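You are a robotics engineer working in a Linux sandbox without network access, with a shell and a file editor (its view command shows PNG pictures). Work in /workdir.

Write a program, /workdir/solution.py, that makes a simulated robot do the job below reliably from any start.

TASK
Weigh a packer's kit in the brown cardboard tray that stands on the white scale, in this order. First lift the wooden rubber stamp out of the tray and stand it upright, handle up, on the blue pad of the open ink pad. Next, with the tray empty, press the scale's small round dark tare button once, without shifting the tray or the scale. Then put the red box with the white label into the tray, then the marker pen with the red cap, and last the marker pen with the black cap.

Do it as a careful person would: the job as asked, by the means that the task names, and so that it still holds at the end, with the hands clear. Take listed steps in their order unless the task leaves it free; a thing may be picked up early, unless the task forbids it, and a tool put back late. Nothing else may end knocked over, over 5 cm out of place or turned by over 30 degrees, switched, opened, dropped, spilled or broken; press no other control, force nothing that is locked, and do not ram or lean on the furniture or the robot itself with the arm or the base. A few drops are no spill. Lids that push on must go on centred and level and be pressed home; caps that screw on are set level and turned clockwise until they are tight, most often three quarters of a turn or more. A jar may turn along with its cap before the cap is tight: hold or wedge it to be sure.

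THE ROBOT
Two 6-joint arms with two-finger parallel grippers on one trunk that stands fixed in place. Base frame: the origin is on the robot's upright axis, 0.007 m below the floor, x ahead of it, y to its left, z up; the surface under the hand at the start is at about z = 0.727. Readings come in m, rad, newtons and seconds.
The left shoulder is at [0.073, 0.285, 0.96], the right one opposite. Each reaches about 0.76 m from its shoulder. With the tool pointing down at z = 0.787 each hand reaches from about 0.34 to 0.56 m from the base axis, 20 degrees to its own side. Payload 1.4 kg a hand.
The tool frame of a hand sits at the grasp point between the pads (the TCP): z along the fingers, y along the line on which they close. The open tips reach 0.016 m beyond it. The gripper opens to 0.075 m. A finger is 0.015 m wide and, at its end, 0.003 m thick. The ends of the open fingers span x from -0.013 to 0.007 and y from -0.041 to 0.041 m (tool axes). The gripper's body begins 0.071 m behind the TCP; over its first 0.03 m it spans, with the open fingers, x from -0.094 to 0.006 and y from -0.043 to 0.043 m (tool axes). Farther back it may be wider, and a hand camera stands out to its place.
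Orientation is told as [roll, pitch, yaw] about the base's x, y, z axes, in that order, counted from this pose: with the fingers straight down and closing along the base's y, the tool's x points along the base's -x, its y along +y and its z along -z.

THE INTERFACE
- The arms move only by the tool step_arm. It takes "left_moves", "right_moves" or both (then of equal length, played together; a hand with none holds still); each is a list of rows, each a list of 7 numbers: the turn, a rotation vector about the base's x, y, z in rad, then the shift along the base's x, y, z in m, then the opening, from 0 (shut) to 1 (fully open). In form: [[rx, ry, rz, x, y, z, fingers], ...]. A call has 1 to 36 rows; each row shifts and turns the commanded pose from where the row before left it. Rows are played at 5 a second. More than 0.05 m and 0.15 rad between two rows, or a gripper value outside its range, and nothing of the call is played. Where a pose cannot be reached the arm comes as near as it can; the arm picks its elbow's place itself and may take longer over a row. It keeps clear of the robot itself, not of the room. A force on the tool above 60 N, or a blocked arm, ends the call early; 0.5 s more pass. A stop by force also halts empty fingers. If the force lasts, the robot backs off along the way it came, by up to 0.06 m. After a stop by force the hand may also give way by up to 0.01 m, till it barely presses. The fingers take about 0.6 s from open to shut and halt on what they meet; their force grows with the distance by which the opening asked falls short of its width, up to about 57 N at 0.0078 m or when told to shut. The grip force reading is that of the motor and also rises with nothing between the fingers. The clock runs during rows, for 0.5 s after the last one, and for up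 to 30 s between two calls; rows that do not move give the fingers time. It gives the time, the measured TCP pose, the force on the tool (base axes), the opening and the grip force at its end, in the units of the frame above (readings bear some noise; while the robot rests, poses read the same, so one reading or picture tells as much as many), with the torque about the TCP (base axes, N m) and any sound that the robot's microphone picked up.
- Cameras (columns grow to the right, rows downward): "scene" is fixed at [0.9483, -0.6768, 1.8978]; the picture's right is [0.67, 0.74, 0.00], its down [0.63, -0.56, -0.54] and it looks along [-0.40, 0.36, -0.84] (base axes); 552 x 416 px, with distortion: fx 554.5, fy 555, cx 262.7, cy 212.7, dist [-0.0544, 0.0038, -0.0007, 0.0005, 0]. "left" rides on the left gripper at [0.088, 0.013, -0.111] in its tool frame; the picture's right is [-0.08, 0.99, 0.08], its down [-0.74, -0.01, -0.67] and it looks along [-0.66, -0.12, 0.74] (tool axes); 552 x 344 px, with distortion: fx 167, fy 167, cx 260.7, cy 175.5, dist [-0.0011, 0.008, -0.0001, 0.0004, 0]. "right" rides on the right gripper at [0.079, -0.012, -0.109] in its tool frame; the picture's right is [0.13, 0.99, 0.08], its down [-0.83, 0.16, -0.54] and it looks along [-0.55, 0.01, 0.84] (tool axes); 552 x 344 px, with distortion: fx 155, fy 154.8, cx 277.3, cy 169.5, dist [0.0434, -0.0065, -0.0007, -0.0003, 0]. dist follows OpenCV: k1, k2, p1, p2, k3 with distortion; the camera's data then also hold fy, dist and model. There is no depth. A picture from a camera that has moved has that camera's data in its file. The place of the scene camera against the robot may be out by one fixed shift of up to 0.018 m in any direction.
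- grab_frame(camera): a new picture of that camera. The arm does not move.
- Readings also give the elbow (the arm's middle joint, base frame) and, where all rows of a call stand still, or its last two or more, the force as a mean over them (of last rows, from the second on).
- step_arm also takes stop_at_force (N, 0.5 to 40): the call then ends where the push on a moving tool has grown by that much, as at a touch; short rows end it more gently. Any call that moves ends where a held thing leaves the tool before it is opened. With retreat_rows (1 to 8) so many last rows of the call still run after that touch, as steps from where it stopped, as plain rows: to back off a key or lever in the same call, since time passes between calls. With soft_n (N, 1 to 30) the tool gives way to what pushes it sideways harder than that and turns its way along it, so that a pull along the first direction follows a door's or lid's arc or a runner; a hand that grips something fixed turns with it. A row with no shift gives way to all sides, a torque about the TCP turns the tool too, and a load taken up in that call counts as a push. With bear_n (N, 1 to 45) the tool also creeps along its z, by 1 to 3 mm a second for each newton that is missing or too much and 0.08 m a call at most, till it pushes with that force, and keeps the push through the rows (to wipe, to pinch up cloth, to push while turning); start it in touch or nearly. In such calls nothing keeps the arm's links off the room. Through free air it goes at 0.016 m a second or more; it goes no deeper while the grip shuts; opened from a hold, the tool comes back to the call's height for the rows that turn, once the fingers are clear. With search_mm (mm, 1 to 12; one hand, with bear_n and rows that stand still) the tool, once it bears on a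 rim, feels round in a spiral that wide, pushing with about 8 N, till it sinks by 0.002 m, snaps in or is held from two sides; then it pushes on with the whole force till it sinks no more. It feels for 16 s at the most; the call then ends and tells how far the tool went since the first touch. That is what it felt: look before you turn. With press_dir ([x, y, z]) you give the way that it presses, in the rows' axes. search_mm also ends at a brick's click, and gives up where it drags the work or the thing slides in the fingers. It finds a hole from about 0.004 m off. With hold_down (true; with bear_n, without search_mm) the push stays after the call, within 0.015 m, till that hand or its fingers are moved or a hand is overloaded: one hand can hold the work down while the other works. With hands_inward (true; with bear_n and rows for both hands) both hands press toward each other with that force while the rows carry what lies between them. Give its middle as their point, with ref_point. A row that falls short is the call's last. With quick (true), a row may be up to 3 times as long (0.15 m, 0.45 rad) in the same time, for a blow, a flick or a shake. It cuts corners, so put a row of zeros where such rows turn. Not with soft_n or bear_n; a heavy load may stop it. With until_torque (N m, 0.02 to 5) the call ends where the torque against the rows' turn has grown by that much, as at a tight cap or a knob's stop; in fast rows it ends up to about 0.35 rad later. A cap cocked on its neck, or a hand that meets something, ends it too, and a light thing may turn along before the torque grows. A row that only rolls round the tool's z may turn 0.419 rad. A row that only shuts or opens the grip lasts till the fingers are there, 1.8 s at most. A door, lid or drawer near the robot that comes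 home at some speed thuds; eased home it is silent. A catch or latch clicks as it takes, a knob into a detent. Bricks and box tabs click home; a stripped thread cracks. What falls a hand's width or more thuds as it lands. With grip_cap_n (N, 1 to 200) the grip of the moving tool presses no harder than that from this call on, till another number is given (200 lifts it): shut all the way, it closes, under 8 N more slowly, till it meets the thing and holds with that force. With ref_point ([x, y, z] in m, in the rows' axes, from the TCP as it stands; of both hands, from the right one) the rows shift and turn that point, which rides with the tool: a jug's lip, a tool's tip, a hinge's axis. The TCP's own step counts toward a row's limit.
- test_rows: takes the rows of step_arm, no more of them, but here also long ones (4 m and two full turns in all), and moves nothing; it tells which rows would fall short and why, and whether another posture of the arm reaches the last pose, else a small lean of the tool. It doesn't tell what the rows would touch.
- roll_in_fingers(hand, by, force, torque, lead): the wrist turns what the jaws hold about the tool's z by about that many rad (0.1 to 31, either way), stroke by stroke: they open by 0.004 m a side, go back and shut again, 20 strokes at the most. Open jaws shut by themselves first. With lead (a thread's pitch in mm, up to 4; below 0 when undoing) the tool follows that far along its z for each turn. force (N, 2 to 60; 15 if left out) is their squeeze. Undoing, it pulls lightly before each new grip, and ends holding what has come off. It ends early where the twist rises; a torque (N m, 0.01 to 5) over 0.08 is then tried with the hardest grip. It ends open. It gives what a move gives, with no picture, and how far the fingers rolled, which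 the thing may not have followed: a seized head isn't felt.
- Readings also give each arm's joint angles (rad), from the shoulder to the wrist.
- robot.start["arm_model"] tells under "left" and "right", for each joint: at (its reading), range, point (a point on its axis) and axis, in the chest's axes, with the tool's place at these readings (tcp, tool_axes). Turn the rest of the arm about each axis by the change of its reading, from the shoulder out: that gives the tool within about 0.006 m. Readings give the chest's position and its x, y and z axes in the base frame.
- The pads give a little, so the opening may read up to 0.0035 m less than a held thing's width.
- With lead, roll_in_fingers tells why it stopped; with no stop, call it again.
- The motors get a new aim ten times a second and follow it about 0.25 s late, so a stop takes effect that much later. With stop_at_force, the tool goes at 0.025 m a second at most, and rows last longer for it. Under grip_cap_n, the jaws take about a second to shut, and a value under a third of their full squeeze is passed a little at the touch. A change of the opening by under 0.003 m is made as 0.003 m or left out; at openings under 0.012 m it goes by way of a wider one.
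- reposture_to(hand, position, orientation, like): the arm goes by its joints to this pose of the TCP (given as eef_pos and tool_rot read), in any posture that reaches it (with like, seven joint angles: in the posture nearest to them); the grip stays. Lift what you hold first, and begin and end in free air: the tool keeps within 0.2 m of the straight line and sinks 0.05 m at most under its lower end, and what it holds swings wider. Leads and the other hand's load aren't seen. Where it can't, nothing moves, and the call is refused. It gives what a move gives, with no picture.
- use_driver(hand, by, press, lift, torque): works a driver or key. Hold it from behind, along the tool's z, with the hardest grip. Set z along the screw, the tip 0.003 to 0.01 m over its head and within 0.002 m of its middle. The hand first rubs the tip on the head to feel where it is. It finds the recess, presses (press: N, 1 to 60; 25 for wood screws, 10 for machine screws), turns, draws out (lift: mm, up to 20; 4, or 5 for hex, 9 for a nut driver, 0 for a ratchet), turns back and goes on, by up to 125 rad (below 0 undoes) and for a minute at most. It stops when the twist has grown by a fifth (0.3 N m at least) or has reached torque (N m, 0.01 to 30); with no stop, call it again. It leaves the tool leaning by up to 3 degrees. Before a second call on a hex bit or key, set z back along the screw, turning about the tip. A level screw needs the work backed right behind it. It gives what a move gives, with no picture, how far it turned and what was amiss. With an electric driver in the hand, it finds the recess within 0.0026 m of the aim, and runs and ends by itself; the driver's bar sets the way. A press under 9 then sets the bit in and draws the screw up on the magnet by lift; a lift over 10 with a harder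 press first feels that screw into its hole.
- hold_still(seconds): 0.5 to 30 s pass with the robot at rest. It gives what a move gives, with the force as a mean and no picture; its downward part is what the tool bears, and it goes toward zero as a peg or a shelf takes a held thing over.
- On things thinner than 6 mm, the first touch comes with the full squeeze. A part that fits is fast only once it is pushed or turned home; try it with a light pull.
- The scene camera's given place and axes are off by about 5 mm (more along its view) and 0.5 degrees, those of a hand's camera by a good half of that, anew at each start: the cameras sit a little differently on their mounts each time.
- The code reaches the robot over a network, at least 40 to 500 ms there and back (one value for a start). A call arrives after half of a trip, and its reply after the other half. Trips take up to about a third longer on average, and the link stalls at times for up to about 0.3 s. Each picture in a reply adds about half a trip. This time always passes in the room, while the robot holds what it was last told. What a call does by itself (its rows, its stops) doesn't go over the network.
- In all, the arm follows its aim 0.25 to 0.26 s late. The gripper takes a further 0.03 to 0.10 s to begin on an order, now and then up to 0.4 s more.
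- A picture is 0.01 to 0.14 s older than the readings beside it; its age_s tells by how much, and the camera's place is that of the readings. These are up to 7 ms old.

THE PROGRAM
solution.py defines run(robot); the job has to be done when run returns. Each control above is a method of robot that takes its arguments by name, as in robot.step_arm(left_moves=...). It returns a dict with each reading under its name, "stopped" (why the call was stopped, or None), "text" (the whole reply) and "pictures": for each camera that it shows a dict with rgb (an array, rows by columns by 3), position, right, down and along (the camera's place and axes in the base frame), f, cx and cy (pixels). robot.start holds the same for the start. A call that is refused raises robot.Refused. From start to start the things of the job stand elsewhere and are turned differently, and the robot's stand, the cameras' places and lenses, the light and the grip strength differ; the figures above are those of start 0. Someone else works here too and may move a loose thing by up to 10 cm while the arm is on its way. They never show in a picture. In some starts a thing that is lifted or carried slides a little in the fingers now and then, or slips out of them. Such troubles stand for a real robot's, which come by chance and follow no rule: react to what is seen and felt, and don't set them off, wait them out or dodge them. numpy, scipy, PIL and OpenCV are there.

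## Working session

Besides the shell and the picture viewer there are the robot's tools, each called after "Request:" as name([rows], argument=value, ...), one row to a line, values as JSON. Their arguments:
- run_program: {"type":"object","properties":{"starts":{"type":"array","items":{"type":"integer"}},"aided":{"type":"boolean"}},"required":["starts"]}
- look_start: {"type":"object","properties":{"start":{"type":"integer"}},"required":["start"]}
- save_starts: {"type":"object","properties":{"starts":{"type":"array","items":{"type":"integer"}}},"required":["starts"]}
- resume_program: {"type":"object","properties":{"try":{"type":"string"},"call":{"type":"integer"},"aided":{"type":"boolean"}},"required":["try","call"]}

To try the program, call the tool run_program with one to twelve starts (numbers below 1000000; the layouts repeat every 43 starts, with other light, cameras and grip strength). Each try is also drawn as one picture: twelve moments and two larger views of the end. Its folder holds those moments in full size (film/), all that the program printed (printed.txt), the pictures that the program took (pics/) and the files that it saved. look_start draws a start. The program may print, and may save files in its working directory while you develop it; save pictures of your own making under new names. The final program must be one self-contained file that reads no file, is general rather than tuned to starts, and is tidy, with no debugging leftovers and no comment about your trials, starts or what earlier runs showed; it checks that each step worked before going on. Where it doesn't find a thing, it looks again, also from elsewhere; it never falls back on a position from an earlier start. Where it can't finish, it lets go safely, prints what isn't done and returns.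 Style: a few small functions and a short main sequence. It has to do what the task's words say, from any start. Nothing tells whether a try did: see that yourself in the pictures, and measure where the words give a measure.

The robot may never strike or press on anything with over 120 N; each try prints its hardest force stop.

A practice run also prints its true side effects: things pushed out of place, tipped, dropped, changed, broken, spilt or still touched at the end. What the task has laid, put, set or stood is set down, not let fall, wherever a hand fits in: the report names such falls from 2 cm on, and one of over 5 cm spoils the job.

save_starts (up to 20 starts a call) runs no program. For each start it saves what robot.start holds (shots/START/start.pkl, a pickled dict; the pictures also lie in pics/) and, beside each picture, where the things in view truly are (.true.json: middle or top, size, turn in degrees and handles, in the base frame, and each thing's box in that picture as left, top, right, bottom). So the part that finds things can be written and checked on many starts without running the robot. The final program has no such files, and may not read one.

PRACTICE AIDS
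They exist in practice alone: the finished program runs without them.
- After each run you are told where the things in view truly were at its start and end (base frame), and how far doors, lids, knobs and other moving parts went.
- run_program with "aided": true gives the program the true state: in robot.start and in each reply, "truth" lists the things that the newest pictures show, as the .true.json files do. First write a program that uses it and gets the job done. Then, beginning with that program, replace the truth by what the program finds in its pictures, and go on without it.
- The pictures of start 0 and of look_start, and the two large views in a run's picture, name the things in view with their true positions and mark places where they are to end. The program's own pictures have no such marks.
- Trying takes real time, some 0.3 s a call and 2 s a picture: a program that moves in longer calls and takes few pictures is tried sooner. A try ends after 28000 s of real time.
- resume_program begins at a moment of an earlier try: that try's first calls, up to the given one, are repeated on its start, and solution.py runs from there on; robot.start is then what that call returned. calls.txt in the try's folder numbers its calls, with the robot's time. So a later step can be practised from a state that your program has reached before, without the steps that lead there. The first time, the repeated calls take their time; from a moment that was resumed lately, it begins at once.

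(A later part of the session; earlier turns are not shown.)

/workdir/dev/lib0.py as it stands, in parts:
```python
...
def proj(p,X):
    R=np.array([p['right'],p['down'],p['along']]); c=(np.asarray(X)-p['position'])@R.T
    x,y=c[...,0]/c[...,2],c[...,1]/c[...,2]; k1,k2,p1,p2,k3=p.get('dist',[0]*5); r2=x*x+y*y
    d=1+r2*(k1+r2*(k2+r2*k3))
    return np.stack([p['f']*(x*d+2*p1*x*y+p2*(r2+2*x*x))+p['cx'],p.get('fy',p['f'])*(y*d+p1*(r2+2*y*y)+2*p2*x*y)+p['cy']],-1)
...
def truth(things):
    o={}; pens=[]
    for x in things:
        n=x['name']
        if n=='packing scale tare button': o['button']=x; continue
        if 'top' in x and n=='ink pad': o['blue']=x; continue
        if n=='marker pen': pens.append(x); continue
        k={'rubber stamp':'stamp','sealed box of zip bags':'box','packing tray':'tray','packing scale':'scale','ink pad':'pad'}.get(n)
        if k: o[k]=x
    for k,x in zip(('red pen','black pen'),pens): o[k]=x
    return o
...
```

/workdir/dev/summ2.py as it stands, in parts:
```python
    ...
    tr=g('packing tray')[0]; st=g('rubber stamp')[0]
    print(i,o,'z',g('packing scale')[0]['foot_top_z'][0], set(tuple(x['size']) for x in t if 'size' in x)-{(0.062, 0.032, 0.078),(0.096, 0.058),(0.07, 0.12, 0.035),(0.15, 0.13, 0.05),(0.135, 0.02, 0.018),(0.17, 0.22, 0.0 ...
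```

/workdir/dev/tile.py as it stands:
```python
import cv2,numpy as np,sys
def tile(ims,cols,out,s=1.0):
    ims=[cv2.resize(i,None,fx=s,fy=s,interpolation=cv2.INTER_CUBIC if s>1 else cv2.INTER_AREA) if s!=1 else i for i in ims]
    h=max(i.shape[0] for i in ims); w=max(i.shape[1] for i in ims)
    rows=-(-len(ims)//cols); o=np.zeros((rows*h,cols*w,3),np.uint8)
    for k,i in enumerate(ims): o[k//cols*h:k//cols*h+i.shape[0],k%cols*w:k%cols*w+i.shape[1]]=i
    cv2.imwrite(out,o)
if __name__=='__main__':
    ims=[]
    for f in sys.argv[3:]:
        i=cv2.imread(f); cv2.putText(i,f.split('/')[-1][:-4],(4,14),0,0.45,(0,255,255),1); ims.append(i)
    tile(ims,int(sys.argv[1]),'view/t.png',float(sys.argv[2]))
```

View /workdir/view/t.png

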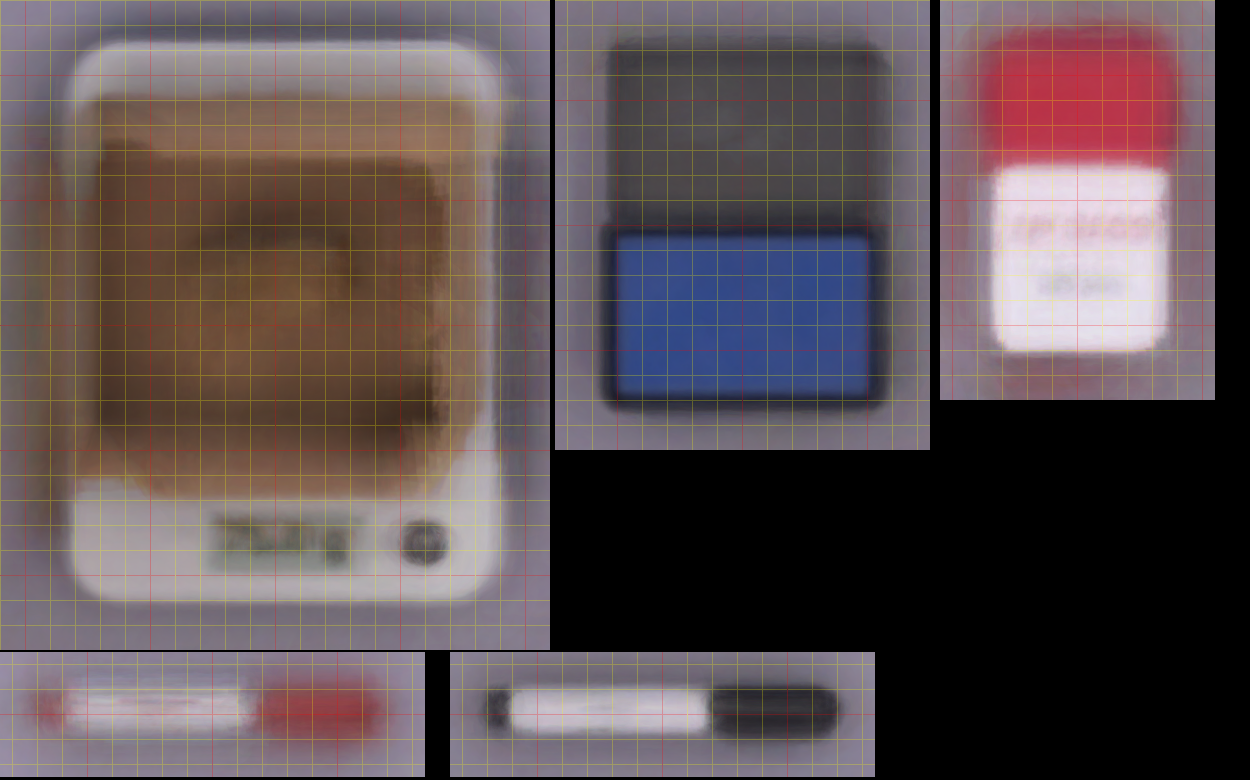

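```bash
mkdir -p /workdir/src; cd /workdir; cat > src/a_geometry.py <<'E'
"""Weigh a packer's kit: stamp onto the ink pad, tare, then box and pens into the tray."""
import itertools

import cv2
import numpy as np
from scipy.ndimage import gaussian_filter1d
from scipy.spatial import ConvexHull
from scipy.spatial.transform import Rotation

# ---------------------------------------------------------------- poses (4 x 4, metres)

UP = np.array([0.0, 0.0, 1.0])
FINGERS_DOWN = np.diag([-1.0, 1.0, -1.0, 1.0])


def pose_of(position=(0, 0, 0), axes=np.eye(3)):
    pose = np.eye(4)
    pose[:3, :3], pose[:3, 3] = axes, position
    return pose


def shift(x=0.0, y=0.0, z=0.0):
    return pose_of((x, y, z))


def turn(axes, degrees):
    return pose_of(axes=Rotation.from_euler(axes, degrees, degrees=True).as_matrix())


def inverse(pose):
    return np.linalg.inv(pose)


def carried(pose, points):
    return np.asarray(points) @ pose[:3, :3].T + pose[:3, 3]


def unit(vectors):
    return vectors / (np.linalg.norm(vectors, axis=-1, keepdims=True) + 1e-12)


def twist_between(start, end):
    """Rotation vector and shift, in base axes, that lead from one pose to the other."""
    spin = Rotation.from_matrix(end[:3, :3] @ start[:3, :3].T).as_rotvec()
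    return np.concatenate([spin, end[:3, 3] - start[:3, 3]])


def twisted(pose, twist):
    return pose_of(pose[:3, 3] + twist[3:], Rotation.from_rotvec(twist[:3]).as_matrix() @ pose[:3, :3])


def heading(direction):
    return np.degrees(np.arctan2(direction[1], direction[0]))

E
cat > src/b_shapes.py <<'E'

# ---------------------------------------------------------------- what the things look like

# Colours as multiples of the table's red, green and blue.
COLOURS = {"table": (1.0, 1.0, 1.0), "white": (1.4, 1.45, 1.3), "dark": (0.35, 0.35, 0.33),
           "red": (1.1, 0.35, 0.4), "blue": (0.4, 0.6, 1.0), "brown": (0.8, 0.6, 0.37),
           "wood": (1.0, 0.75, 0.45)}
COLOUR_NAMES = list(COLOURS)
PALETTE = np.array(list(COLOURS.values()))


class Part:
    """A convex piece of one colour, given by its corner points in millimetres."""

    def __init__(self, colour, points, trust=1.0):
        hull = ConvexHull(np.asarray(points, float) / 1000)
        self.colour, self.trust = COLOUR_NAMES.index(colour), trust
        self.points = hull.points[hull.vertices]
        self.planes = np.unique(hull.equations.round(7), axis=0)


def block(xs, ys, zs):
    return list(itertools.product(xs, ys, zs))


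def lathe(profile, x=0, y=0, sides=16):
    """Points of an upright round body from its (height, radius) pairs."""
    angles = np.arange(sides) * 2 * np.pi / sides
    return np.array([(x + r * np.cos(a), y + r * np.sin(a), z) for z, r in profile for a in angles])


def pen_parts(colour):
    pieces = [(colour, [(-67.5, 7), (-60, 7.5)], 0.7), ("white", [(-60, 8.5), (17, 8.5)], 0.5),
              (colour, [(17, 9.3), (64, 9), (67.5, 7)], 1.0)]
    return [Part(c, lathe(profile)[:, [2, 0, 1]], trust) for c, profile, trust in pieces]


def finger_parts(side):
    """One finger in tool axes, with its gripping face at y = 0."""
    sections = [(16.5, -7, 5, 2.5), (-8, -20, 7, 8.5), (-50, -45, 7, 26), (-68, -90, 7, 26)]
    rings = [block((back, front), (0, side * thick), (z,)) for z, back, front, thick in sections]
    return [Part("dark", a + b, trust) for a, b, trust in zip(rings, rings[1:], (1, 1, 0))]


SHAPES = {
    "scale": [Part("white", np.vstack([lathe([(-3, 20), (0, 20)], x, y, 24)
                                       for x in (-65, 65) for y in (-64, 116)]), 0.4),
              Part("dark", lathe([(0, 9.3), (1.5, 9.3)], -58, 112))],
    "tray": [Part("brown", block(xs, ys, zs)) for xs, ys, zs in [
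        ((-75, 75), (-65, 65), (0, 3)),
        ((-75, -72), (-65, 65), (0, 50)), ((72, 75), (-65, 65), (0, 50)),
        ((-75, 75), (-65, -62), (0, 50)), ((-75, 75), (62, 65), (0, 50))]],
    "stamp": [Part("wood", block((-31, 31), (-16, 16), (-39, -17)), 0.3),
              Part("wood", lathe([(-17, 8), (10, 7)]), 0.3),
              Part("wood", lathe([(24 + 15 * np.sin(a), 15 * np.cos(a)) for a in np.linspace(-1.1, 1.4, 7)]), 0.3)],
    "ink pad": [Part("dark", block((-55, 55), (-36, 36), (-14, -0.2)), 0.3),
                Part("dark", block((-55, 55), (36, 108), (-14, -8)), 0.3),
                Part("blue", block((-51, 51), (-32, 32), (-1, 0)))],
    "box": [Part("red", block((-35, 35), (-60, 60), (-17.5, 17.4))),
            Part("white", block((-35, 35), (-60, 14.4), (17.3, 17.5)))],
    "red pen": pen_parts("red"),
    "black pen": pen_parts("dark"),
    "finger +": finger_parts(1),
    "finger -": finger_parts(-1),
    "palm": [Part("dark", block((-94, 8), (-50, 50), (-150, -60)), 0)],
}

E
cat > src/c_view.py <<'E'

# ---------------------------------------------------------------- seeing


def first_hits(eye, directions, things):
    """Distance and colour of the nearest of the things along each ray."""
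    depth, colour = np.full(len(directions), np.inf), np.zeros(len(directions), int)
    for name, pose in things.items():
        origin, local = carried(inverse(pose), eye), directions @ pose[:3, :3]
        for part in SHAPES[name]:
            middle = part.points.mean(0)
            radius = np.linalg.norm(part.points - middle, axis=1).max()
            near = np.flatnonzero(local @ (middle - origin) >=
                                  np.sqrt(max(np.sum((middle - origin) ** 2) - radius ** 2, 0)))
            slope = local[near] @ part.planes[:, :3].T + 1e-12
            reach = -(part.planes[:, :3] @ origin + part.planes[:, 3]) / slope
            enter = np.where(slope < 0, reach, 0).max(1)
            hit = (enter < np.where(slope > 0, reach, np.inf).min(1)) & (enter < depth[near])
            depth[near[hit]], colour[near[hit]] = enter[hit], part.colour
    return depth, colour


class View:
    """A picture with its lens; its pose is the camera's, and is improved by fitting."""

    def __init__(self, picture):
        axes = np.column_stack([picture["right"], picture["down"], picture["along"]])
        self.pose = pose_of(picture["position"], Rotation.from_matrix(axes).as_matrix())
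        self.focal = np.array([picture["f"], picture.get("fy", picture["f"])])
        self.centre = np.array([picture["cx"], picture["cy"]])
        self.dist = picture.get("dist", np.zeros(5))
        self.image = np.asarray(picture["rgb"], np.float32)

    @property
    def eye(self):
        return self.pose[:3, 3]

    def project(self, points):
        local = carried(inverse(self.pose), points)
        x, y = np.moveaxis(local[..., :2] / np.maximum(local[..., 2:], 1e-4), -1, 0)
        k1, k2, p1, p2, k3 = self.dist
        r2 = np.minimum(x * x + y * y, 5.0)
        scale = 1 + r2 * (k1 + r2 * (k2 + r2 * k3)) + np.clip(2 * (p1 * y + p2 * x), -0.1, 0.1)
        return np.stack([x * scale + p2 * r2, y * scale + p1 * r2], -1) * self.focal + self.centre

    def shows(self, pixels):
        return ((pixels > 2) & (pixels < np.array(self.image.shape[1::-1]) - 3)).all(-1)

    def colours(self, pixels):
        return cv2.remap(self.image, pixels.astype(np.float32), None, cv2.INTER_LINEAR,
                         borderMode=cv2.BORDER_REPLICATE)

    def balance(self, middle, things):
        """Scale the colours so that the bare table round a point reads (1, 1, 1)."""
        points = level_grid(middle, 0.3, 0.01).reshape(-1, 3)
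        pixels = self.project(points)
        bare = self.shows(pixels) & np.isinf(first_hits(self.eye, unit(points - self.eye), things)[0])
        samples = self.colours(pixels[None, bare])[0] if bare.sum() > 50 else self.image.reshape(-1, 3)
        light = samples.sum(1)
        self.image = self.image / np.median(samples[light >= 0.55 * np.percentile(light, 80)], axis=0)


def level_grid(middle, reach, cell):
    steps = np.arange(-round(reach / cell), round(reach / cell) + 1) * cell
    x, y = np.meshgrid(steps, steps)
    return middle + np.dstack([x, y, 0 * x])


def part_outline(view, corners):
    """Points spread along a convex part's silhouette, with the outward direction at each."""
    local = carried(inverse(view.pose), corners)
    flat = (local[:, :2] / np.maximum(local[:, 2:], 0.005) * view.focal).astype(np.float32)
    ring = cv2.convexHull(flat, returnPoints=False)[:, 0]
    ring = np.append(ring, ring[0])
    travelled = np.append(0, np.cumsum(np.linalg.norm(np.diff(flat[ring], axis=0), axis=1).clip(0, 300)))
    marks = np.arange(1, travelled[-1], 2.5)
    edge = np.searchsorted(travelled, marks) - 1
    start, along = corners[ring[edge]], np.diff(corners[ring], axis=0)[edge]
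    points = start + along * ((marks - travelled[edge]) / np.diff(travelled)[edge])[:, None]
    outward = unit(np.cross(along, points - view.eye))
    return points, outward * np.sign(np.sum(outward * (points - corners.mean(0)), 1))[:, None]


def visible_edges(view, name, things):
    """Where a thing's colour borders should show: points, outward directions, contrasts, trust."""
    outlines = [part_outline(view, carried(things[name], part.points)) for part in SHAPES[name]]
    points, outward = (np.vstack(column) for column in zip(*outlines))
    trust = np.repeat([part.trust for part in SHAPES[name]], [len(p) for p, _ in outlines])
    distance = np.linalg.norm(points - view.eye, axis=1)
    pixel = outward * distance[:, None] / view.focal[0]
    probes = np.vstack([points + step * pixel for step in (-2, -0.3, 0.3, 2)])
    depth, colour = (a.reshape(4, -1) for a in first_hits(view.eye, unit(probes - view.eye), things))
    keep = ((colour[0] == colour[1]) & (colour[1] != colour[2]) & (colour[2] == colour[3])
            & (depth[2] > distance - 0.004) & (trust > 0) & view.shows(view.project(points)))
    return points[keep], outward[keep], (PALETTE[colour[1]] - PALETTE[colour[2]])[keep], trust[keep]


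def edge_misses(view, name, things, reach):
    """How many pixels outward each border is really seen, and pixels per metre of its motion."""
    points, outward, contrast, trust = visible_edges(view, name, things)
    if not len(points):
        return points, outward, trust, trust
    pixels = view.project(points)
    along = unit(view.project(points + 1e-4 * unit(np.cross(outward, points - view.eye))) - pixels)
    moved = (view.project(points + 1e-4 * outward) - pixels) / 1e-4
    across = moved - along * np.sum(moved * along, 1, keepdims=True)
    steps = np.arange(-reach - 2, reach + 2.1, 0.5)
    profile = view.colours(pixels[:, None] + steps[:, None] * unit(across)[:, None])
    key = contrast - 0.85 * contrast.mean(1, keepdims=True)  # shade changes brightness, not hue
    level = np.einsum("nsc,nc->ns", profile, key / np.sum(key * contrast, 1, keepdims=True))
    fall = -gaussian_filter1d(level, 1.5, order=1, mode="nearest")
    rows = np.arange(len(points))
    best = np.argmax((fall * np.exp(-0.5 * (steps / reach) ** 2))[:, 2:-2], 1) + 2
    best += np.argmax([fall[rows, best + k] for k in (-1, 0, 1)], 0) - 1
    before, peak, after = (fall[rows, best + k] for k in (-1, 0, 1))
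    miss = steps[best] + np.clip(0.25 * (after - before) / (2 * peak - before - after + 1e-9), -0.5, 0.5)
    weight = trust * np.clip(peak / 0.06 - 0.2, 0, 1) * (peak >= np.maximum(before, after))
    return points, outward * np.linalg.norm(across, axis=1, keepdims=True), miss, weight

E
cat > dev/lib1.py <<'E'
from lib0 import *
import glob
for f in sorted(glob.glob('/workdir/src/*.py')): exec(compile(open(f).read(),f,'exec'),globals())
def true_things(T):
    o={}
    def P(c,yaw): return shift(*c)@turn('z',yaw)
    if 'tray' in T: t=T['tray']; o['tray']=P([*t['centre'][:2],t['foot_top_z'][0]],t['yaw'])
    if 'scale' in T: t=T['scale']; o['scale']=P([*t['centre'][:2],t['foot_top_z'][1]],t['yaw']+180)@shift(y=-.026)
    if 'blue' in T: o['ink pad']=P(T['blue']['top'],T['blue']['yaw'])
    for k in ('stamp','box','red pen','black pen'):
        if k in T: o[k]=P(T[k]['centre'],T[k]['yaw'])
    return o
def hand_things(tool,gap): return {'finger +':tool@shift(y=gap/2),'finger -':tool@shift(y=-gap/2),'palm':tool}
def tool_of(r,h):
    p,R=pose(r,h); return pose_of(p,R)
def draw(view,things,rgb,s=2,names=None,reach=None):
    im=cv2.resize(rgb[...,::-1],None,fx=s,fy=s,interpolation=cv2.INTER_CUBIC)
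    for n in names or things:
        for u in view.project(visible_edges(view,n,things)[0]):
            cv2.circle(im,tuple(np.round(((u+.5)*s-.5)*8).astype(int)),5,(0,255,0),-1,cv2.LINE_AA,3)
    return im
def fit_group(view,things,names,pivot,sig,reaches=(24,16,10,6,4,3,2,2),extra=()):
    """move the named things rigidly; returns the 4x4 motion"""
    M=np.eye(4); base=shift(*pivot); tw=np.zeros(6); things=dict(things); orig=dict(things)
    for reach in reaches:
        E=[edge_misses(view,n,things,reach) for n in names]
        p,g,m,w=(np.concatenate(c) for c in zip(*E))
        J=np.hstack([np.cross(p-pivot-tw[3:],g),g]); d=np.zeros(6); Pi=np.diag(1/np.array(sig)**2)
        for _ in range(5):
            ww=w/(1+((m-J@d)/(reach/4))**2)
            d=np.linalg.solve((J.T*ww)@J+Pi,(J.T*ww)@m-Pi@tw)
        tw=twist_between(base,twisted(twisted(base,tw),d)); M=twisted(base,tw)@inverse(base)
        for n in [*names,*extra]: things[n]=M@orig[n]
    return M,np.sqrt(np.sum(ww*(m-J@d)**2)/ww.sum()),ww.sum()
E
cat > dev/e1.py <<'E'
from lib1 import *
import time
ims=[]
for run in sys.argv[1:]:
  L=pickle.load(open(f'runs/{run}/log.pkl','rb'))
  TH=true_things(truth(L[0][2]['truth'])); last=L[0][2]
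  for k,a,r in L:
    if k!='look': last=r; continue
    c=a if isinstance(a,str) else a[0]
    if c=='scene': continue
    pic=r['pictures'][c]; v=View(pic); tool=tool_of(last,c); th={**TH,**hand_things(tool,last[c+'_finger_gap'])}
    v.balance(TH['tray'][:3,3]-.018*UP+[.1,0,0],th); t0=time.time()
    names=[n for n in TH if n!='stamp']
    M,rms,n=fit_group(v,th,names,tool[:3,3],[.07]*3+[.01]*3,extra=['stamp'])
    F,frms,fn=fit_group(v,{**th,**{k:M@TH[k] for k in TH}},['finger +','finger -'],v.eye,[.005]*3+[.003]*3,(8,6,4,2,2),extra=['palm'])
    tw=twist_between(tool,inverse(M)@tool)
    print(c,tool[:3,3],np.round(np.degrees(last[c+'_tool_rot'])),'rot',np.degrees(tw[:3]).round(1),'pos',(tw[3:]*1000).round(1),'rms %.2f n %d'%(rms,n),'finger',((inverse(tool)@F@tool)[:3,3]*1000).round(1),'%.2f %.1fs'%(frms,time.time()-t0))
    ims.append(draw(v,{k:(M if k in TH else F)@th[k] for k in th},pic['rgb'],1.5))
tile([ims[i] for i in (1,6,8,11)],2,'view/t.png')
E
python3 dev/e1.py 004_start0 005_start19
```

```text
right [ 0.3462 -0.2987  0.9207] [0. 0. 0.] rot [ 0.8  0.9 -4.8] pos [-0.9 -0.7 -1.9] rms 0.33 n 304 finger [-3.8  2.8 -4.2] 0.41 0.1s
right [ 0.4181 -0.2512  0.8816] [ 1. -0.  0.] rot [ 1.3  1.2 -5.1] pos [-0.4 -6.6  0. ] rms 0.35 n 350 finger [-3.1  2.8 -4.2] 0.43 0.1s
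right [ 0.4195 -0.2509  0.8764] [ 0.  0. 79.] rot [ 0.7  1.7 -4.8] pos [ -0.9 -14.7   0. ] rms 0.40 n 149 finger [-3.6  3.2 -3.5] 0.49 0.2s
right [ 0.42   -0.2478  0.8771] [ -1.   0. -80.] rot [-0.1  0.8 -4.9] pos [1.8 3.1 0. ] rms 0.36 n 188 finger [-3.7  2.5 -4.5] 0.39 0.1s
right [ 0.5006 -0.2524  0.8832] [ 0. -0. -0.] rot [ 0.4  0.5 -4.9] pos [-4.2 -4.9  0.6] rms 0.32 n 184 finger [-3.6  2.7 -4.4] 0.41 0.1s
right [ 0.3379 -0.4678  0.8178] [ 0.  0. 52.] rot [ 1.2  0.6 -4.6] pos [-0.8  0.4 -3.6] rms 0.23 n 248 finger [-3.3  2.8 -4.6] 0.39 0.1s
right [ 0.3415 -0.4697  0.8056] [-1. -0. 52.] rot [ 1.2  0.5 -4.5] pos [-0.5  0.4 -3.2] rms 0.23 n 247 finger [-3.4  2.7 -4.8] 0.41 0.1s
right [ 0.3362 -0.4673  0.875 ] [0. 1. 1.] rot [ 1.6  0.5 -4.7] pos [ 0.9  0.9 -3. ] rms 0.34 n 351 finger [-3.3  2.7 -4.3] 0.42 0.1s
right [ 0.5789 -0.4531  0.8048] [ -1. -25.   0.] rot [ 3.2  1.4 -3.6] pos [ 0.4 -1.9 -4. ] rms 0.32 n 90 finger [-3.1  2.6 -4.7] 0.40 0.3s
right [ 0.513  -0.4517  0.8938] [-1. -5. -0.] rot [ 1.8  1.1 -4.6] pos [ 0.9 -2.1 -4.6] rms 0.30 n 224 finger [-3.5  2.8 -4.4] 0.42 0.2s
right [ 0.3106 -0.2948  0.8521] [ 0. -2.  0.] rot [ 0.9  1.3 -5. ] pos [-0.4 -1.5 -1.7] rms 0.29 n 330 finger [-6.3  3.9 -4.9] 0.32 0.1s
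left [ 0.3908 -0.0193  0.9043] [  0.  -1. -74.] rot [ 1.8 -0.  -2.3] pos [ 3.9 -0.6 -3. ] rms 0.41 n 150 finger [-1.4 -2.1 -4.3] 0.36 0.1s
left [ 0.3933 -0.0165  0.9043] [  0.  -1. -73.] rot [ 1.9  0.3 -1.7] pos [ 6.8  1.  -2.1] rms 0.43 n 147 finger [-1.4 -2.2 -4. ] 0.36 0.1s
left [ 0.3934 -0.0164  0.9043] [  0.  -1. -73.] rot [ 1.9  0.3 -1.7] pos [ 6.7  0.8 -2.1] rms 0.43 n 149 finger [-1.5 -2.1 -3.9] 0.35 0.1s
left [0.4227 0.2995 0.8825] [   1.    0. -100.] rot [-0.5  1.2  1.4] pos [-0.8  2.8  4.9] rms 0.36 n 152 finger [-4.8  0.3 -0.3] 0.39 0.1s
left [0.4174 0.3    0.8785] [ -0.   0. -61.] rot [ 0.3 -0.1  2. ] pos [-6.2  0.4  7.3] rms 0.31 n 124 finger [-4.5  0.6 -0.4] 0.34 0.1s
left [0.4193 0.3005 0.8812] [ -0.  -0. -20.] rot [-0.7  0.2  1.2] pos [-3.5  1.2  4.9] rms 0.37 n 267 finger [-4.1  0.3 -0.3] 0.36 0.1s
left [0.422  0.3001 0.8803] [-0. -0. 20.] rot [-1.4 -0.   1.5] pos [-3.4  0.9  0.6] rms 0.35 n 252 finger [-4.1  0.2 -0.1] 0.33 0.2s
left [0.4185 0.2992 0.8753] [ 1.  1. 60.] rot [ 2.6 -1.   2.2] pos [ -6.2 -13.    6.3] rms 0.35 n 126 finger [-4.3  0.4  0.2] 0.35 0.3s
left [0.4207 0.2997 0.8806] [  0.   0. 100.] rot [ 0.1 -1.7  1.5] pos [-7.  -5.9  5. ] rms 0.26 n 134 finger [-4.   0.4  0.3] 0.41 0.3s
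left [0.4203 0.3029 0.8811] [  0.  -1. 124.] rot [-0.8 -2.4  1.6] pos [-8.2 -1.1  4.6] rms 0.23 n 109 finger [-5.1  0.2 -3.6] 0.33 0.2s
left [0.4204 0.3032 0.8811] [  0.  -0. 124.] rot [-0.8 -2.5  1.6] pos [-8.3 -1.5  4.8] rms 0.24 n 110 finger [-5.1  0.2 -3.6] 0.33 0.3s
left [0.4214 0.3007 0.8811] [ -1.   0. -19.] rot [-0.5  0.4  1.6] pos [-2.9  4.3  6.5] rms 0.36 n 309 finger [-5.6 -0.  -3.9] 0.22 0.1s
left [0.4197 0.2984 0.8788] [ 0.  1. 19.] rot [-1.5  0.1  1.4] pos [-3.2  1.2  0.3] rms 0.35 n 257 finger [-5.2  0.1 -3.4] 0.44 0.2s
left [0.4187 0.2987 0.8777] [ 1.  0. 60.] rot [ 2.7 -0.9  2.2] pos [ -6.7 -13.4   6.5] rms 0.34 n 123 finger [-5.4  0.3 -3.8] 0.27 0.3s
left [0.42   0.3002 0.8813] [ -0.  -0. 100.] rot [-0.1 -1.8  1.4] pos [-7.3 -5.8  4.3] rms 0.27 n 130 finger [-5.3 -0.1 -3.8] 0.29 0.2s
```

View /workdir/view/t.png

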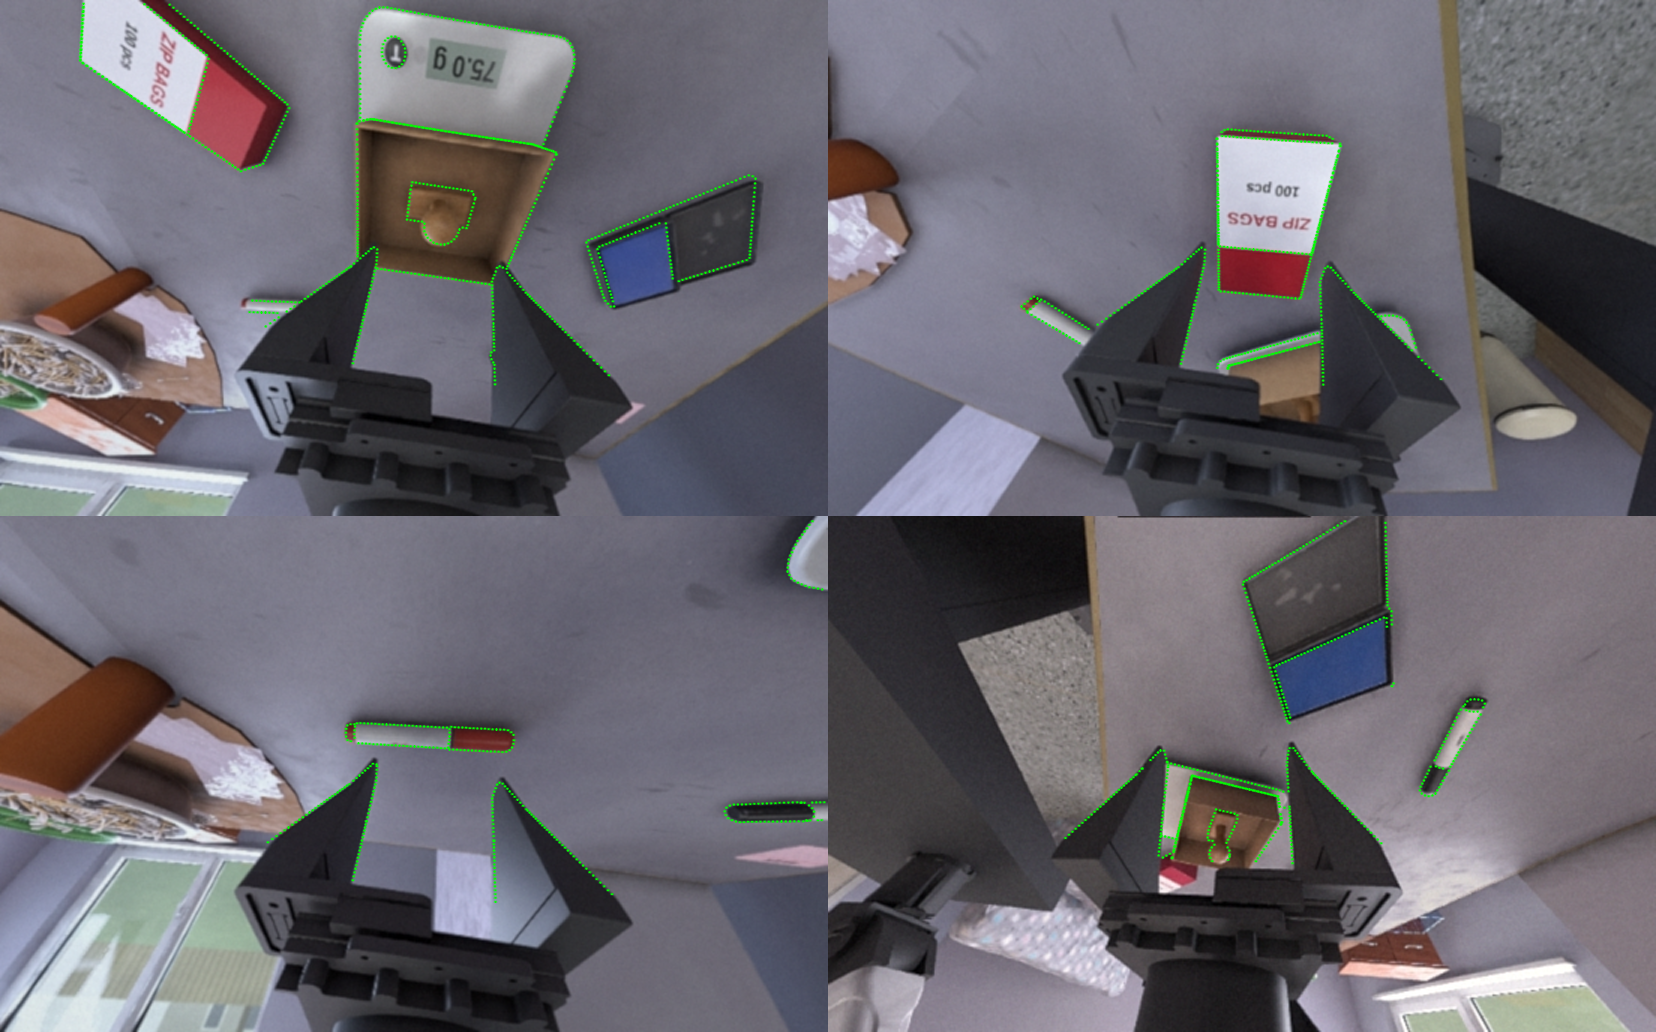

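```bash
cd /workdir; cat > src/e_kin.py <<'E'

# ---------------------------------------------------------------- the arm's geometry


class Linkage:
    """One arm: a swivel, three pitch joints in an upright plane, a side joint and a roll."""

    def __init__(self, model, chest):
        points, at = np.array(model["point"]) + chest, model["at"]
        tool = pose_of(np.array(model["tcp"]) + chest, np.array(model["tool_axes"]).T)
        self.origin = np.append(points[0, :2], points[1, 2])
        self.shoulder = np.linalg.norm(points[1] - self.origin)
        wrist = points[6] + tool[:3, 2] * ((points[5] - points[6]) @ tool[:3, 2])
        self.wrist = carried(inverse(tool), wrist)
        links = np.diff([points[1], points[3], points[4], wrist], axis=0)
        self.lengths = np.linalg.norm(links, axis=1)
        self.crook = at[3] - np.arccos(unit(links[0]) @ unit(links[1]))
        self.limits = np.array(model["range"])

    def posture(self, tools):
        """Swivel, hand pitch, side and roll angles, and the room (rad) left to the joints' ends."""
        across, fingers = tools[..., :3, 1], tools[..., :3, 2]
        wrist = tools[..., :3, 3] + tools[..., :3, :3] @ self.wrist - self.origin
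        outward = unit(wrist * [1, 1, 0])
        normal = np.cross(UP, outward)
        swivel = np.arctan2(outward[..., 1], outward[..., 0])
        pitch = np.arctan2(np.sum(fingers * outward, -1), -fingers[..., 2])
        side = np.arcsin(np.sum(fingers * normal, -1).clip(-1, 1))
        roll = np.arctan2(-np.sum(tools[..., :3, 0] * normal, -1), np.sum(across * normal, -1))
        upper, fore, last = self.lengths
        far = np.sum(wrist * outward, -1) - self.shoulder - last * np.sin(pitch)
        high = wrist[..., 2] + last * np.cos(pitch)
        stretch = (far ** 2 + high ** 2 - upper ** 2 - fore ** 2) / (2 * upper * fore)
        elbow = np.arccos(stretch.clip(-1, 1))
        lean = np.arctan2(far, high) - np.arctan2(fore * np.sin(elbow), upper + fore * np.cos(elbow))
        joints = {1: lean, 3: elbow + self.crook, 4: np.pi - pitch - lean - elbow - self.crook, 6: roll}
        rooms = [np.minimum(q - self.limits[j, 0], self.limits[j, 1] - q) for j, q in joints.items()]
        rooms += [3 * (0.99 - stretch), 1.9 - abs(swivel), 1.3 - abs(side), 3 * (far - 0.1)]
        return np.stack([swivel, pitch, side, roll], -1), np.min(rooms, axis=0)

    def room(self, tools):
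        return self.posture(tools)[1]

    def path(self, start, end, count):
        """Poses along a straight line, turning the way that keeps the wrist within its range."""
        angles = np.linspace(self.posture(start)[0], self.posture(end)[0], count + 1)
        places = np.linspace(start[:3, 3], end[:3, 3], count + 1)
        return [shift(*p) @ attitude(*np.degrees(a)) for p, a in zip(places, angles)]


def attitude(swivel, pitch, side, roll):
    return turn("ZYX", (swivel, -pitch, side)) @ turn("z", roll) @ FINGERS_DOWN

E
python3 - <<'E'
import sys; sys.path.insert(0,'dev')
from lib1 import *
for run in ('004_start0','005_start19'):
  L=pickle.load(open(f'runs/{run}/log.pkl','rb')); s=L[0][2]
  K={h:Linkage(s['arm_model'][h],s['chest position']) for h in ('left','right')}
  print([vars(k) for k in K.values()][0])
  for k,a,r in L[-24:]:
    if k=='go':
        h=a[0]; t=tool_of(r,h); ang,room=K[h].posture(t)
        print(h,ang,round(room,2),r[h+'_joint angles'],np.abs(attitude(*np.degrees(ang))[:3,:3]-t[:3,:3]).max().round(5))
E
```

```text
{'origin': array([0.0601, 0.3001, 0.9599]), 'shoulder': np.float64(0.020024984394500765), 'wrist': array([-0.044 , -0.    , -0.1663]), 'lengths': array([0.264 , 0.2522, 0.074 ]), 'crook': np.float64(0.23999501184342376), 'limits': array([[-2.5831,  3.0194],
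       [-1.5359,  2.0595],
       [ 0.    ,  0.    ],
       [ 0.0349,  3.0543],
       [-1.5359,  1.5359],
       [ 0.0349,  3.1067],
       [-2.0595,  2.0595]])}
right [-0.4807 -0.0156 -0.0004  0.4896] 0.54 [-0.482, 0.421, 0.0, 1.74, 0.997, 1.571, -0.489] 0.0
right [-0.3018  0.4257  0.1194  0.2759] 0.91 [-0.302, 0.969, 0.0, 1.119, 0.63, 1.45, -0.276] 0.0
right [-0.3016  0.0782  0.0145  0.2957] 0.06 [-0.302, 1.105, 0.0, 0.473, 1.487, 1.557, -0.295] 0.0
right [ 0.0147  0.0281  0.0046 -0.0147] 0.5 [0.014, 0.187, 0.0, 2.147, 0.78, 1.566, 0.016] 0.0
right [ 0.2267  0.0401 -0.004  -0.2245] 0.02 [0.227, 0.712, 0.0, 0.869, 1.518, 1.574, 0.225] 0.0
left [-0.8098  0.0143 -0.0051 -0.4732] 0.01 [0.81, 1.042, 0.0, 0.56, 1.524, 1.566, -0.475] 0.0
right [ 0.1647 -0.0122 -0.0287 -1.2331] 0.07 [0.164, 0.597, 0.0, 1.086, 1.47, 1.599, 1.234] 0.0
right [ 0.1641 -0.0123 -0.0286 -1.2375] 0.07 [0.164, 0.595, 0.0, 1.091, 1.468, 1.599, 1.239] 0.0
{'origin': array([0.06, 0.3 , 0.96]), 'shoulder': np.float64(0.019990497742677645), 'wrist': array([-0.0439, -0.    , -0.1663]), 'lengths': array([0.264 , 0.2523, 0.074 ]), 'crook': np.float64(0.23994738433644036), 'limits': array([[-2.5831,  3.0194],
       [-1.5359,  2.0595],
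       [ 0.    ,  0.    ],
       [ 0.0349,  3.0543],
       [-1.5359,  1.5359],
       [ 0.0349,  3.1067],
       [-2.0595,  2.0595]])}
left [ 0.0985 -0.014  -0.0023  0.9475] 0.5 [-0.098, 0.496, 0.0, 1.625, 1.035, 1.567, 0.946] 0.0
left [ 0.1221 -0.0019 -0.0021  1.6219] 0.44 [-0.12, 0.38, 0.0, 1.77, 0.991, 1.569, 1.623] 0.0
left [ 0.1138 -0.0077  0.0062  2.0473] 0.01 [-0.113, 0.323, 0.0, 1.847, 0.979, 1.576, 2.047] 0.0
left [ 0.1151 -0.0081  0.0048  2.0489] 0.01 [-0.113, 0.323, 0.0, 1.847, 0.979, 1.576, 2.051] 0.0
left [-0.0312 -0.0046 -0.008  -0.3068] 0.45 [0.031, 0.559, 0.0, 1.503, 1.084, 1.564, -0.307] 0.0
left [ 0.0324 -0.0086 -0.0026  0.2966] 0.46 [-0.033, 0.559, 0.0, 1.515, 1.077, 1.569, 0.297] 0.0
left [ 0.0953 -0.0091  0.0027  0.9557] 0.5 [-0.096, 0.487, 0.0, 1.628, 1.035, 1.573, 0.955] 0.0
left [0.1203 0.0027 0.0052 1.6267] 0.43 [-0.12, 0.375, 0.0, 1.775, 0.988, 1.576, 1.627] 0.0
```

```bash
cd /workdir; cat > dev/exphead2.py <<'E'
import pickle
LOG=[]
np.set_printoptions(suppress=True,precision=4,linewidth=200)
def truth(things):
    o={}; pens=[]
    for x in things:
        n=x['name']
        if n=='packing scale tare button': o['button']=x; continue
        if 'top' in x and n=='ink pad': o['blue']=x; continue
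        if n=='marker pen': pens.append(x); continue
        k={'rubber stamp':'stamp','sealed box of zip bags':'box','packing tray':'tray','packing scale':'scale','ink pad':'pad'}.get(n)
        if k: o[k]=x
    for k,x in zip(('red pen','black pen'),pens): o[k]=x
    return o
def tool_of(r,h): return shift(*r[h+'_eef_pos'])@turn('xyz',np.degrees(r[h+'_tool_rot']))@FINGERS_DOWN
class X:
    def __init__(s,robot):
        s.robot=robot; s.r=robot.start; LOG.append(('start',None,robot.start))
        s.K={h:Linkage(s.r['arm_model'][h],s.r['chest position']) for h in ('left','right')}
        s.TH=true_things(truth(s.r['truth']))
    def go(s,h,T,g=1,v=0.035,quiet=True,**k):
        c=tool_of(s.r,h); K=s.K[h]
        n=min(34,int(max(np.linalg.norm(T[:3,3]-c[:3,3])/v,np.abs(K.posture(T)[0]-K.posture(c)[0]).sum()/0.13))+1)
        P=K.path(c,T,n)
        return s.rows(h,[[*twist_between(a,b),g] for a,b in zip(P,P[1:])]+[[0]*6+[g]]*2,quiet,**k)
    def rows(s,h,rows,quiet=False,**k):
        r=s.r=s.robot.step_arm(**{h+'_moves':rows},**k)
        if not quiet or r['stopped']: print(' rows',k,r[h+'_eef_pos'],r[h+'_tool_rot'],r[h+'_force'],r.get(h+'_mean force'),r[h+'_finger_gap'],r[h+'_grip_force'],r['stopped'],r['time_s'],[(a,b) for a,b in r.items() if not a.startswith(('left_','right_','chest','time','text','pic','truth','stopped')) and 'allow' not in a])
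        LOG.append(('rows',(h,rows),r)); return r
    def look(s,*cs):
        for c in cs:
            r=s.robot.grab_frame(camera=c); LOG.append(('look',(c,s.r),r))
        return r
    def true_tool(s,h):
        r=s.look(h); TH=s.TH
        v=View(r['pictures'][h]); tool=tool_of(s.r,h); th={**TH,**hand_things(tool,s.r[h+'_finger_gap'])}
        v.balance(TH['tray'][:3,3]-.018*UP+[.1,0,0],th)
        M,rms,n=fit_group(v,th,[n for n in TH if n!='stamp'],tool[:3,3],[.07]*3+[.01]*3,extra=[n for n in TH if n=='stamp'])
        if not hasattr(s,h):
            F,frms,fn=fit_group(v,{**th,**{k:M@TH[k] for k in TH}},['finger +','finger -'],v.eye,[.005]*3+[.003]*3,(8,6,4,2,2),extra=['palm'])
            setattr(s,h,inverse(tool)@F@tool)
        return inverse(M)@tool@getattr(s,h)
    def servo(s,h,T,g,n=3):
        for i in range(n):
            t=s.true_tool(h); print(' servo err',(twist_between(t,T)*([57.3]*3+[1000]*3)).round(1))
            s.go(h,tool_of(s.r,h)@inverse(t)@T,g)
    def save(s): pickle.dump(LOG,open('log.pkl','wb'))
E
cat > dev/mkexp.sh <<'E'
#!/bin/bash
cd /workdir; (cat src/a_*.py src/b_*.py src/c_*.py src/e_*.py; sed -n '/^def true_things/,/^def hand_things/p' dev/lib1.py; sed -n '/^def fit_group/,/return M,/p' dev/lib1.py; cat dev/exphead2.py -) > solution.py
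E
chmod +x dev/mkexp.sh; dev/mkexp.sh <<'E'
def run(robot):
    x=X(robot); rng=np.random.default_rng(int(robot.start['left_eef_pos'][0]*1e4))
    park={'left':shift(.27,.42,.97)@FINGERS_DOWN,'right':shift(.27,-.42,.97)@FINGERS_DOWN}
    for h in park: x.go(h,park[h])
    z0=x.TH['tray'][2,3]-.018
    for h,names in (('left',['stamp','stamp','ink pad','ink pad','black pen','black pen','button']),('right',['button','stamp','box','box','red pen','red pen'])):
        for n in names:
            p=x.TH[n][:3,3] if n!='button' else carried(x.TH['scale'],[-.058,.112,0])
            dz={'stamp':.085,'button':.09}.get(n,.07)
            sw=heading(p-x.K[h].origin)
            for t in range(300):
                T=shift(*(p+dz*UP))@attitude(sw,rng.uniform(0,10+t/10),0,rng.uniform(-100,100))
                if x.K[h].room(T)>.1 and x.K[h].room(shift(z=z0+.15-T[2,3])@T)>.05: break
            else: print('skip',n); continue
            g=rng.choice([1,1,.3,0])
            x.go(h,shift(z=z0+.15-T[2,3])@T,g); x.go(h,T,g); x.look(h); x.go(h,shift(z=z0+.15-T[2,3])@T,g)
        x.go(h,park[h])
    x.save()
E
```

```text
(no output)
```

Request:
run_program(starts=[1,7,16], aided=true)

```text
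start 1: the program ran to its end; ended at 111 s after 56 calls; force stops 0; side effects: none; picture: runs/006_start1/film.png
truly, at the start (base frame, m): rubber stamp middle [0.35, 0.04, 0.787], turned 81.0 degrees; ink pad top [0.322, 0.231, 0.74], turned -102.0 degrees; packing scale tare button middle [0.23, 0.004, 0.745], slid to -0.0 (shut 0.0, open 0.002); sealed box of zip bags middle [0.335, -0.133, 0.743], turned 133.0 degrees; packing tray middle [0.35, 0.04, 0.769], turned 81.0 degrees; marker pen middle [0.544, -0.2, 0.735], turned -151.0 degrees; marker pen middle [0.503, 0.216, 0.735], turned -113.0 degrees; ink pad middle [0.357, 0.223, 0.734], turned -102.0 degrees; packing scale middle [0.324, 0.044, 0.735], turned -99.0 degrees
truly, at the end (base frame, m): rubber stamp middle [0.35, 0.04, 0.787], turned 81.0 degrees; ink pad top [0.322, 0.231, 0.74], turned -102.0 degrees; packing scale tare button middle [0.23, 0.004, 0.745], slid to -0.0 (shut 0.0, open 0.002); sealed box of zip bags middle [0.335, -0.133, 0.743], turned 133.0 degrees; packing tray middle [0.35, 0.04, 0.769], turned 81.0 degrees; marker pen middle [0.544, -0.2, 0.735], turned -151.0 degrees; marker pen middle [0.503, 0.216, 0.735], turned -113.0 degrees; ink pad middle [0.357, 0.223, 0.734], turned -102.0 degrees; packing scale middle [0.324, 0.044, 0.735], turned -99.0 degrees; wooden bench dog middle [0.655, -0.497, 0.749], turned 95.0 degrees
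truly, parts that move: packing scale tare button slides from 0 (shut) to 2 (open) mm: -0 at the start, -0 to -0 on the way, -0 at the end

start 7: the program ran to its end; ended at 99 s after 56 calls; force stops 0; side effects: none; picture: runs/006_start7/film.png
truly, at the start (base frame, m): rubber stamp middle [0.373, 0.02, 0.784], turned 84.0 degrees; ink pad top [0.345, 0.181, 0.737], turned -19.0 degrees; packing scale tare button middle [0.256, -0.022, 0.742], slid to -0.0 (shut 0.0, open 0.002); sealed box of zip bags middle [0.392, -0.141, 0.74], turned -111.0 degrees; packing tray middle [0.373, 0.02, 0.766], turned 84.0 degrees; marker pen middle [0.532, -0.284, 0.732], turned -143.0 degrees; marker pen middle [0.551, 0.144, 0.732], turned 87.0 degrees; ink pad middle [0.357, 0.215, 0.731], turned -19.0 degrees; packing scale middle [0.347, 0.023, 0.732], turned -96.0 degrees
truly, at the end (base frame, m): rubber stamp middle [0.373, 0.02, 0.784], turned 84.0 degrees; ink pad top [0.345, 0.181, 0.737], turned -19.0 degrees; packing scale tare button middle [0.256, -0.022, 0.742], slid to -0.0 (shut 0.0, open 0.002); sealed box of zip bags middle [0.337, -0.189, 0.74], turned -112.0 degrees; packing tray middle [0.373, 0.02, 0.766], turned 84.0 degrees; marker pen middle [0.532, -0.284, 0.732], turned -143.0 degrees; marker pen middle [0.551, 0.144, 0.732], turned 87.0 degrees; ink pad middle [0.357, 0.215, 0.731], turned -19.0 degrees; wooden bench dog middle [0.594, -0.552, 0.746], turned 87.0 degrees
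truly, parts that move: packing scale tare button slides from 0 (shut) to 2 (open) mm: -0 at the start, -0 to -0 on the way, -0 at the end

start 16: the program ran to its end; ended at 98 s after 56 calls; force stops 0; side effects: none; picture: runs/006_start16/film.png
truly, at the start (base frame, m): rubber stamp middle [0.395, -0.065, 0.776], turned 95.0 degrees; ink pad top [0.358, 0.127, 0.729], turned -7.0 degrees; packing scale tare button middle [0.288, -0.13, 0.734], slid to -0.0 (shut 0.0, open 0.002); sealed box of zip bags middle [0.25, -0.275, 0.732], turned -124.0 degrees; packing tray middle [0.395, -0.065, 0.758], turned 95.0 degrees; marker pen middle [0.57, -0.222, 0.724], turned -11.0 degrees; marker pen middle [0.556, 0.061, 0.724], turned -49.0 degrees; packing scale middle [0.369, -0.068, 0.724], turned -85.0 degrees; ink pad middle [0.363, 0.163, 0.723], turned -7.0 degrees
truly, at the end (base frame, m): rubber stamp middle [0.395, -0.065, 0.776], turned 95.0 degrees; ink pad top [0.358, 0.127, 0.729], turned -7.0 degrees; packing scale tare button middle [0.288, -0.13, 0.734], slid to -0.0 (shut 0.0, open 0.002); sealed box of zip bags middle [0.25, -0.275, 0.732], turned -124.0 degrees; packing tray middle [0.395, -0.065, 0.758], turned 95.0 degrees; marker pen middle [0.57, -0.222, 0.724], turned -11.0 degrees; marker pen middle [0.556, 0.061, 0.724], turned -49.0 degrees; ink pad middle [0.363, 0.163, 0.723], turned -7.0 degrees; wooden bench dog middle [0.578, -0.598, 0.738], turned 89.0 degrees; packing scale middle [0.369, -0.068, 0.724], turned -85.0 degrees
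truly, parts that move: packing scale tare button slides from 0 (shut) to 2 (open) mm: -0 at the start, -0 to -0 on the way, -0 at the end
```

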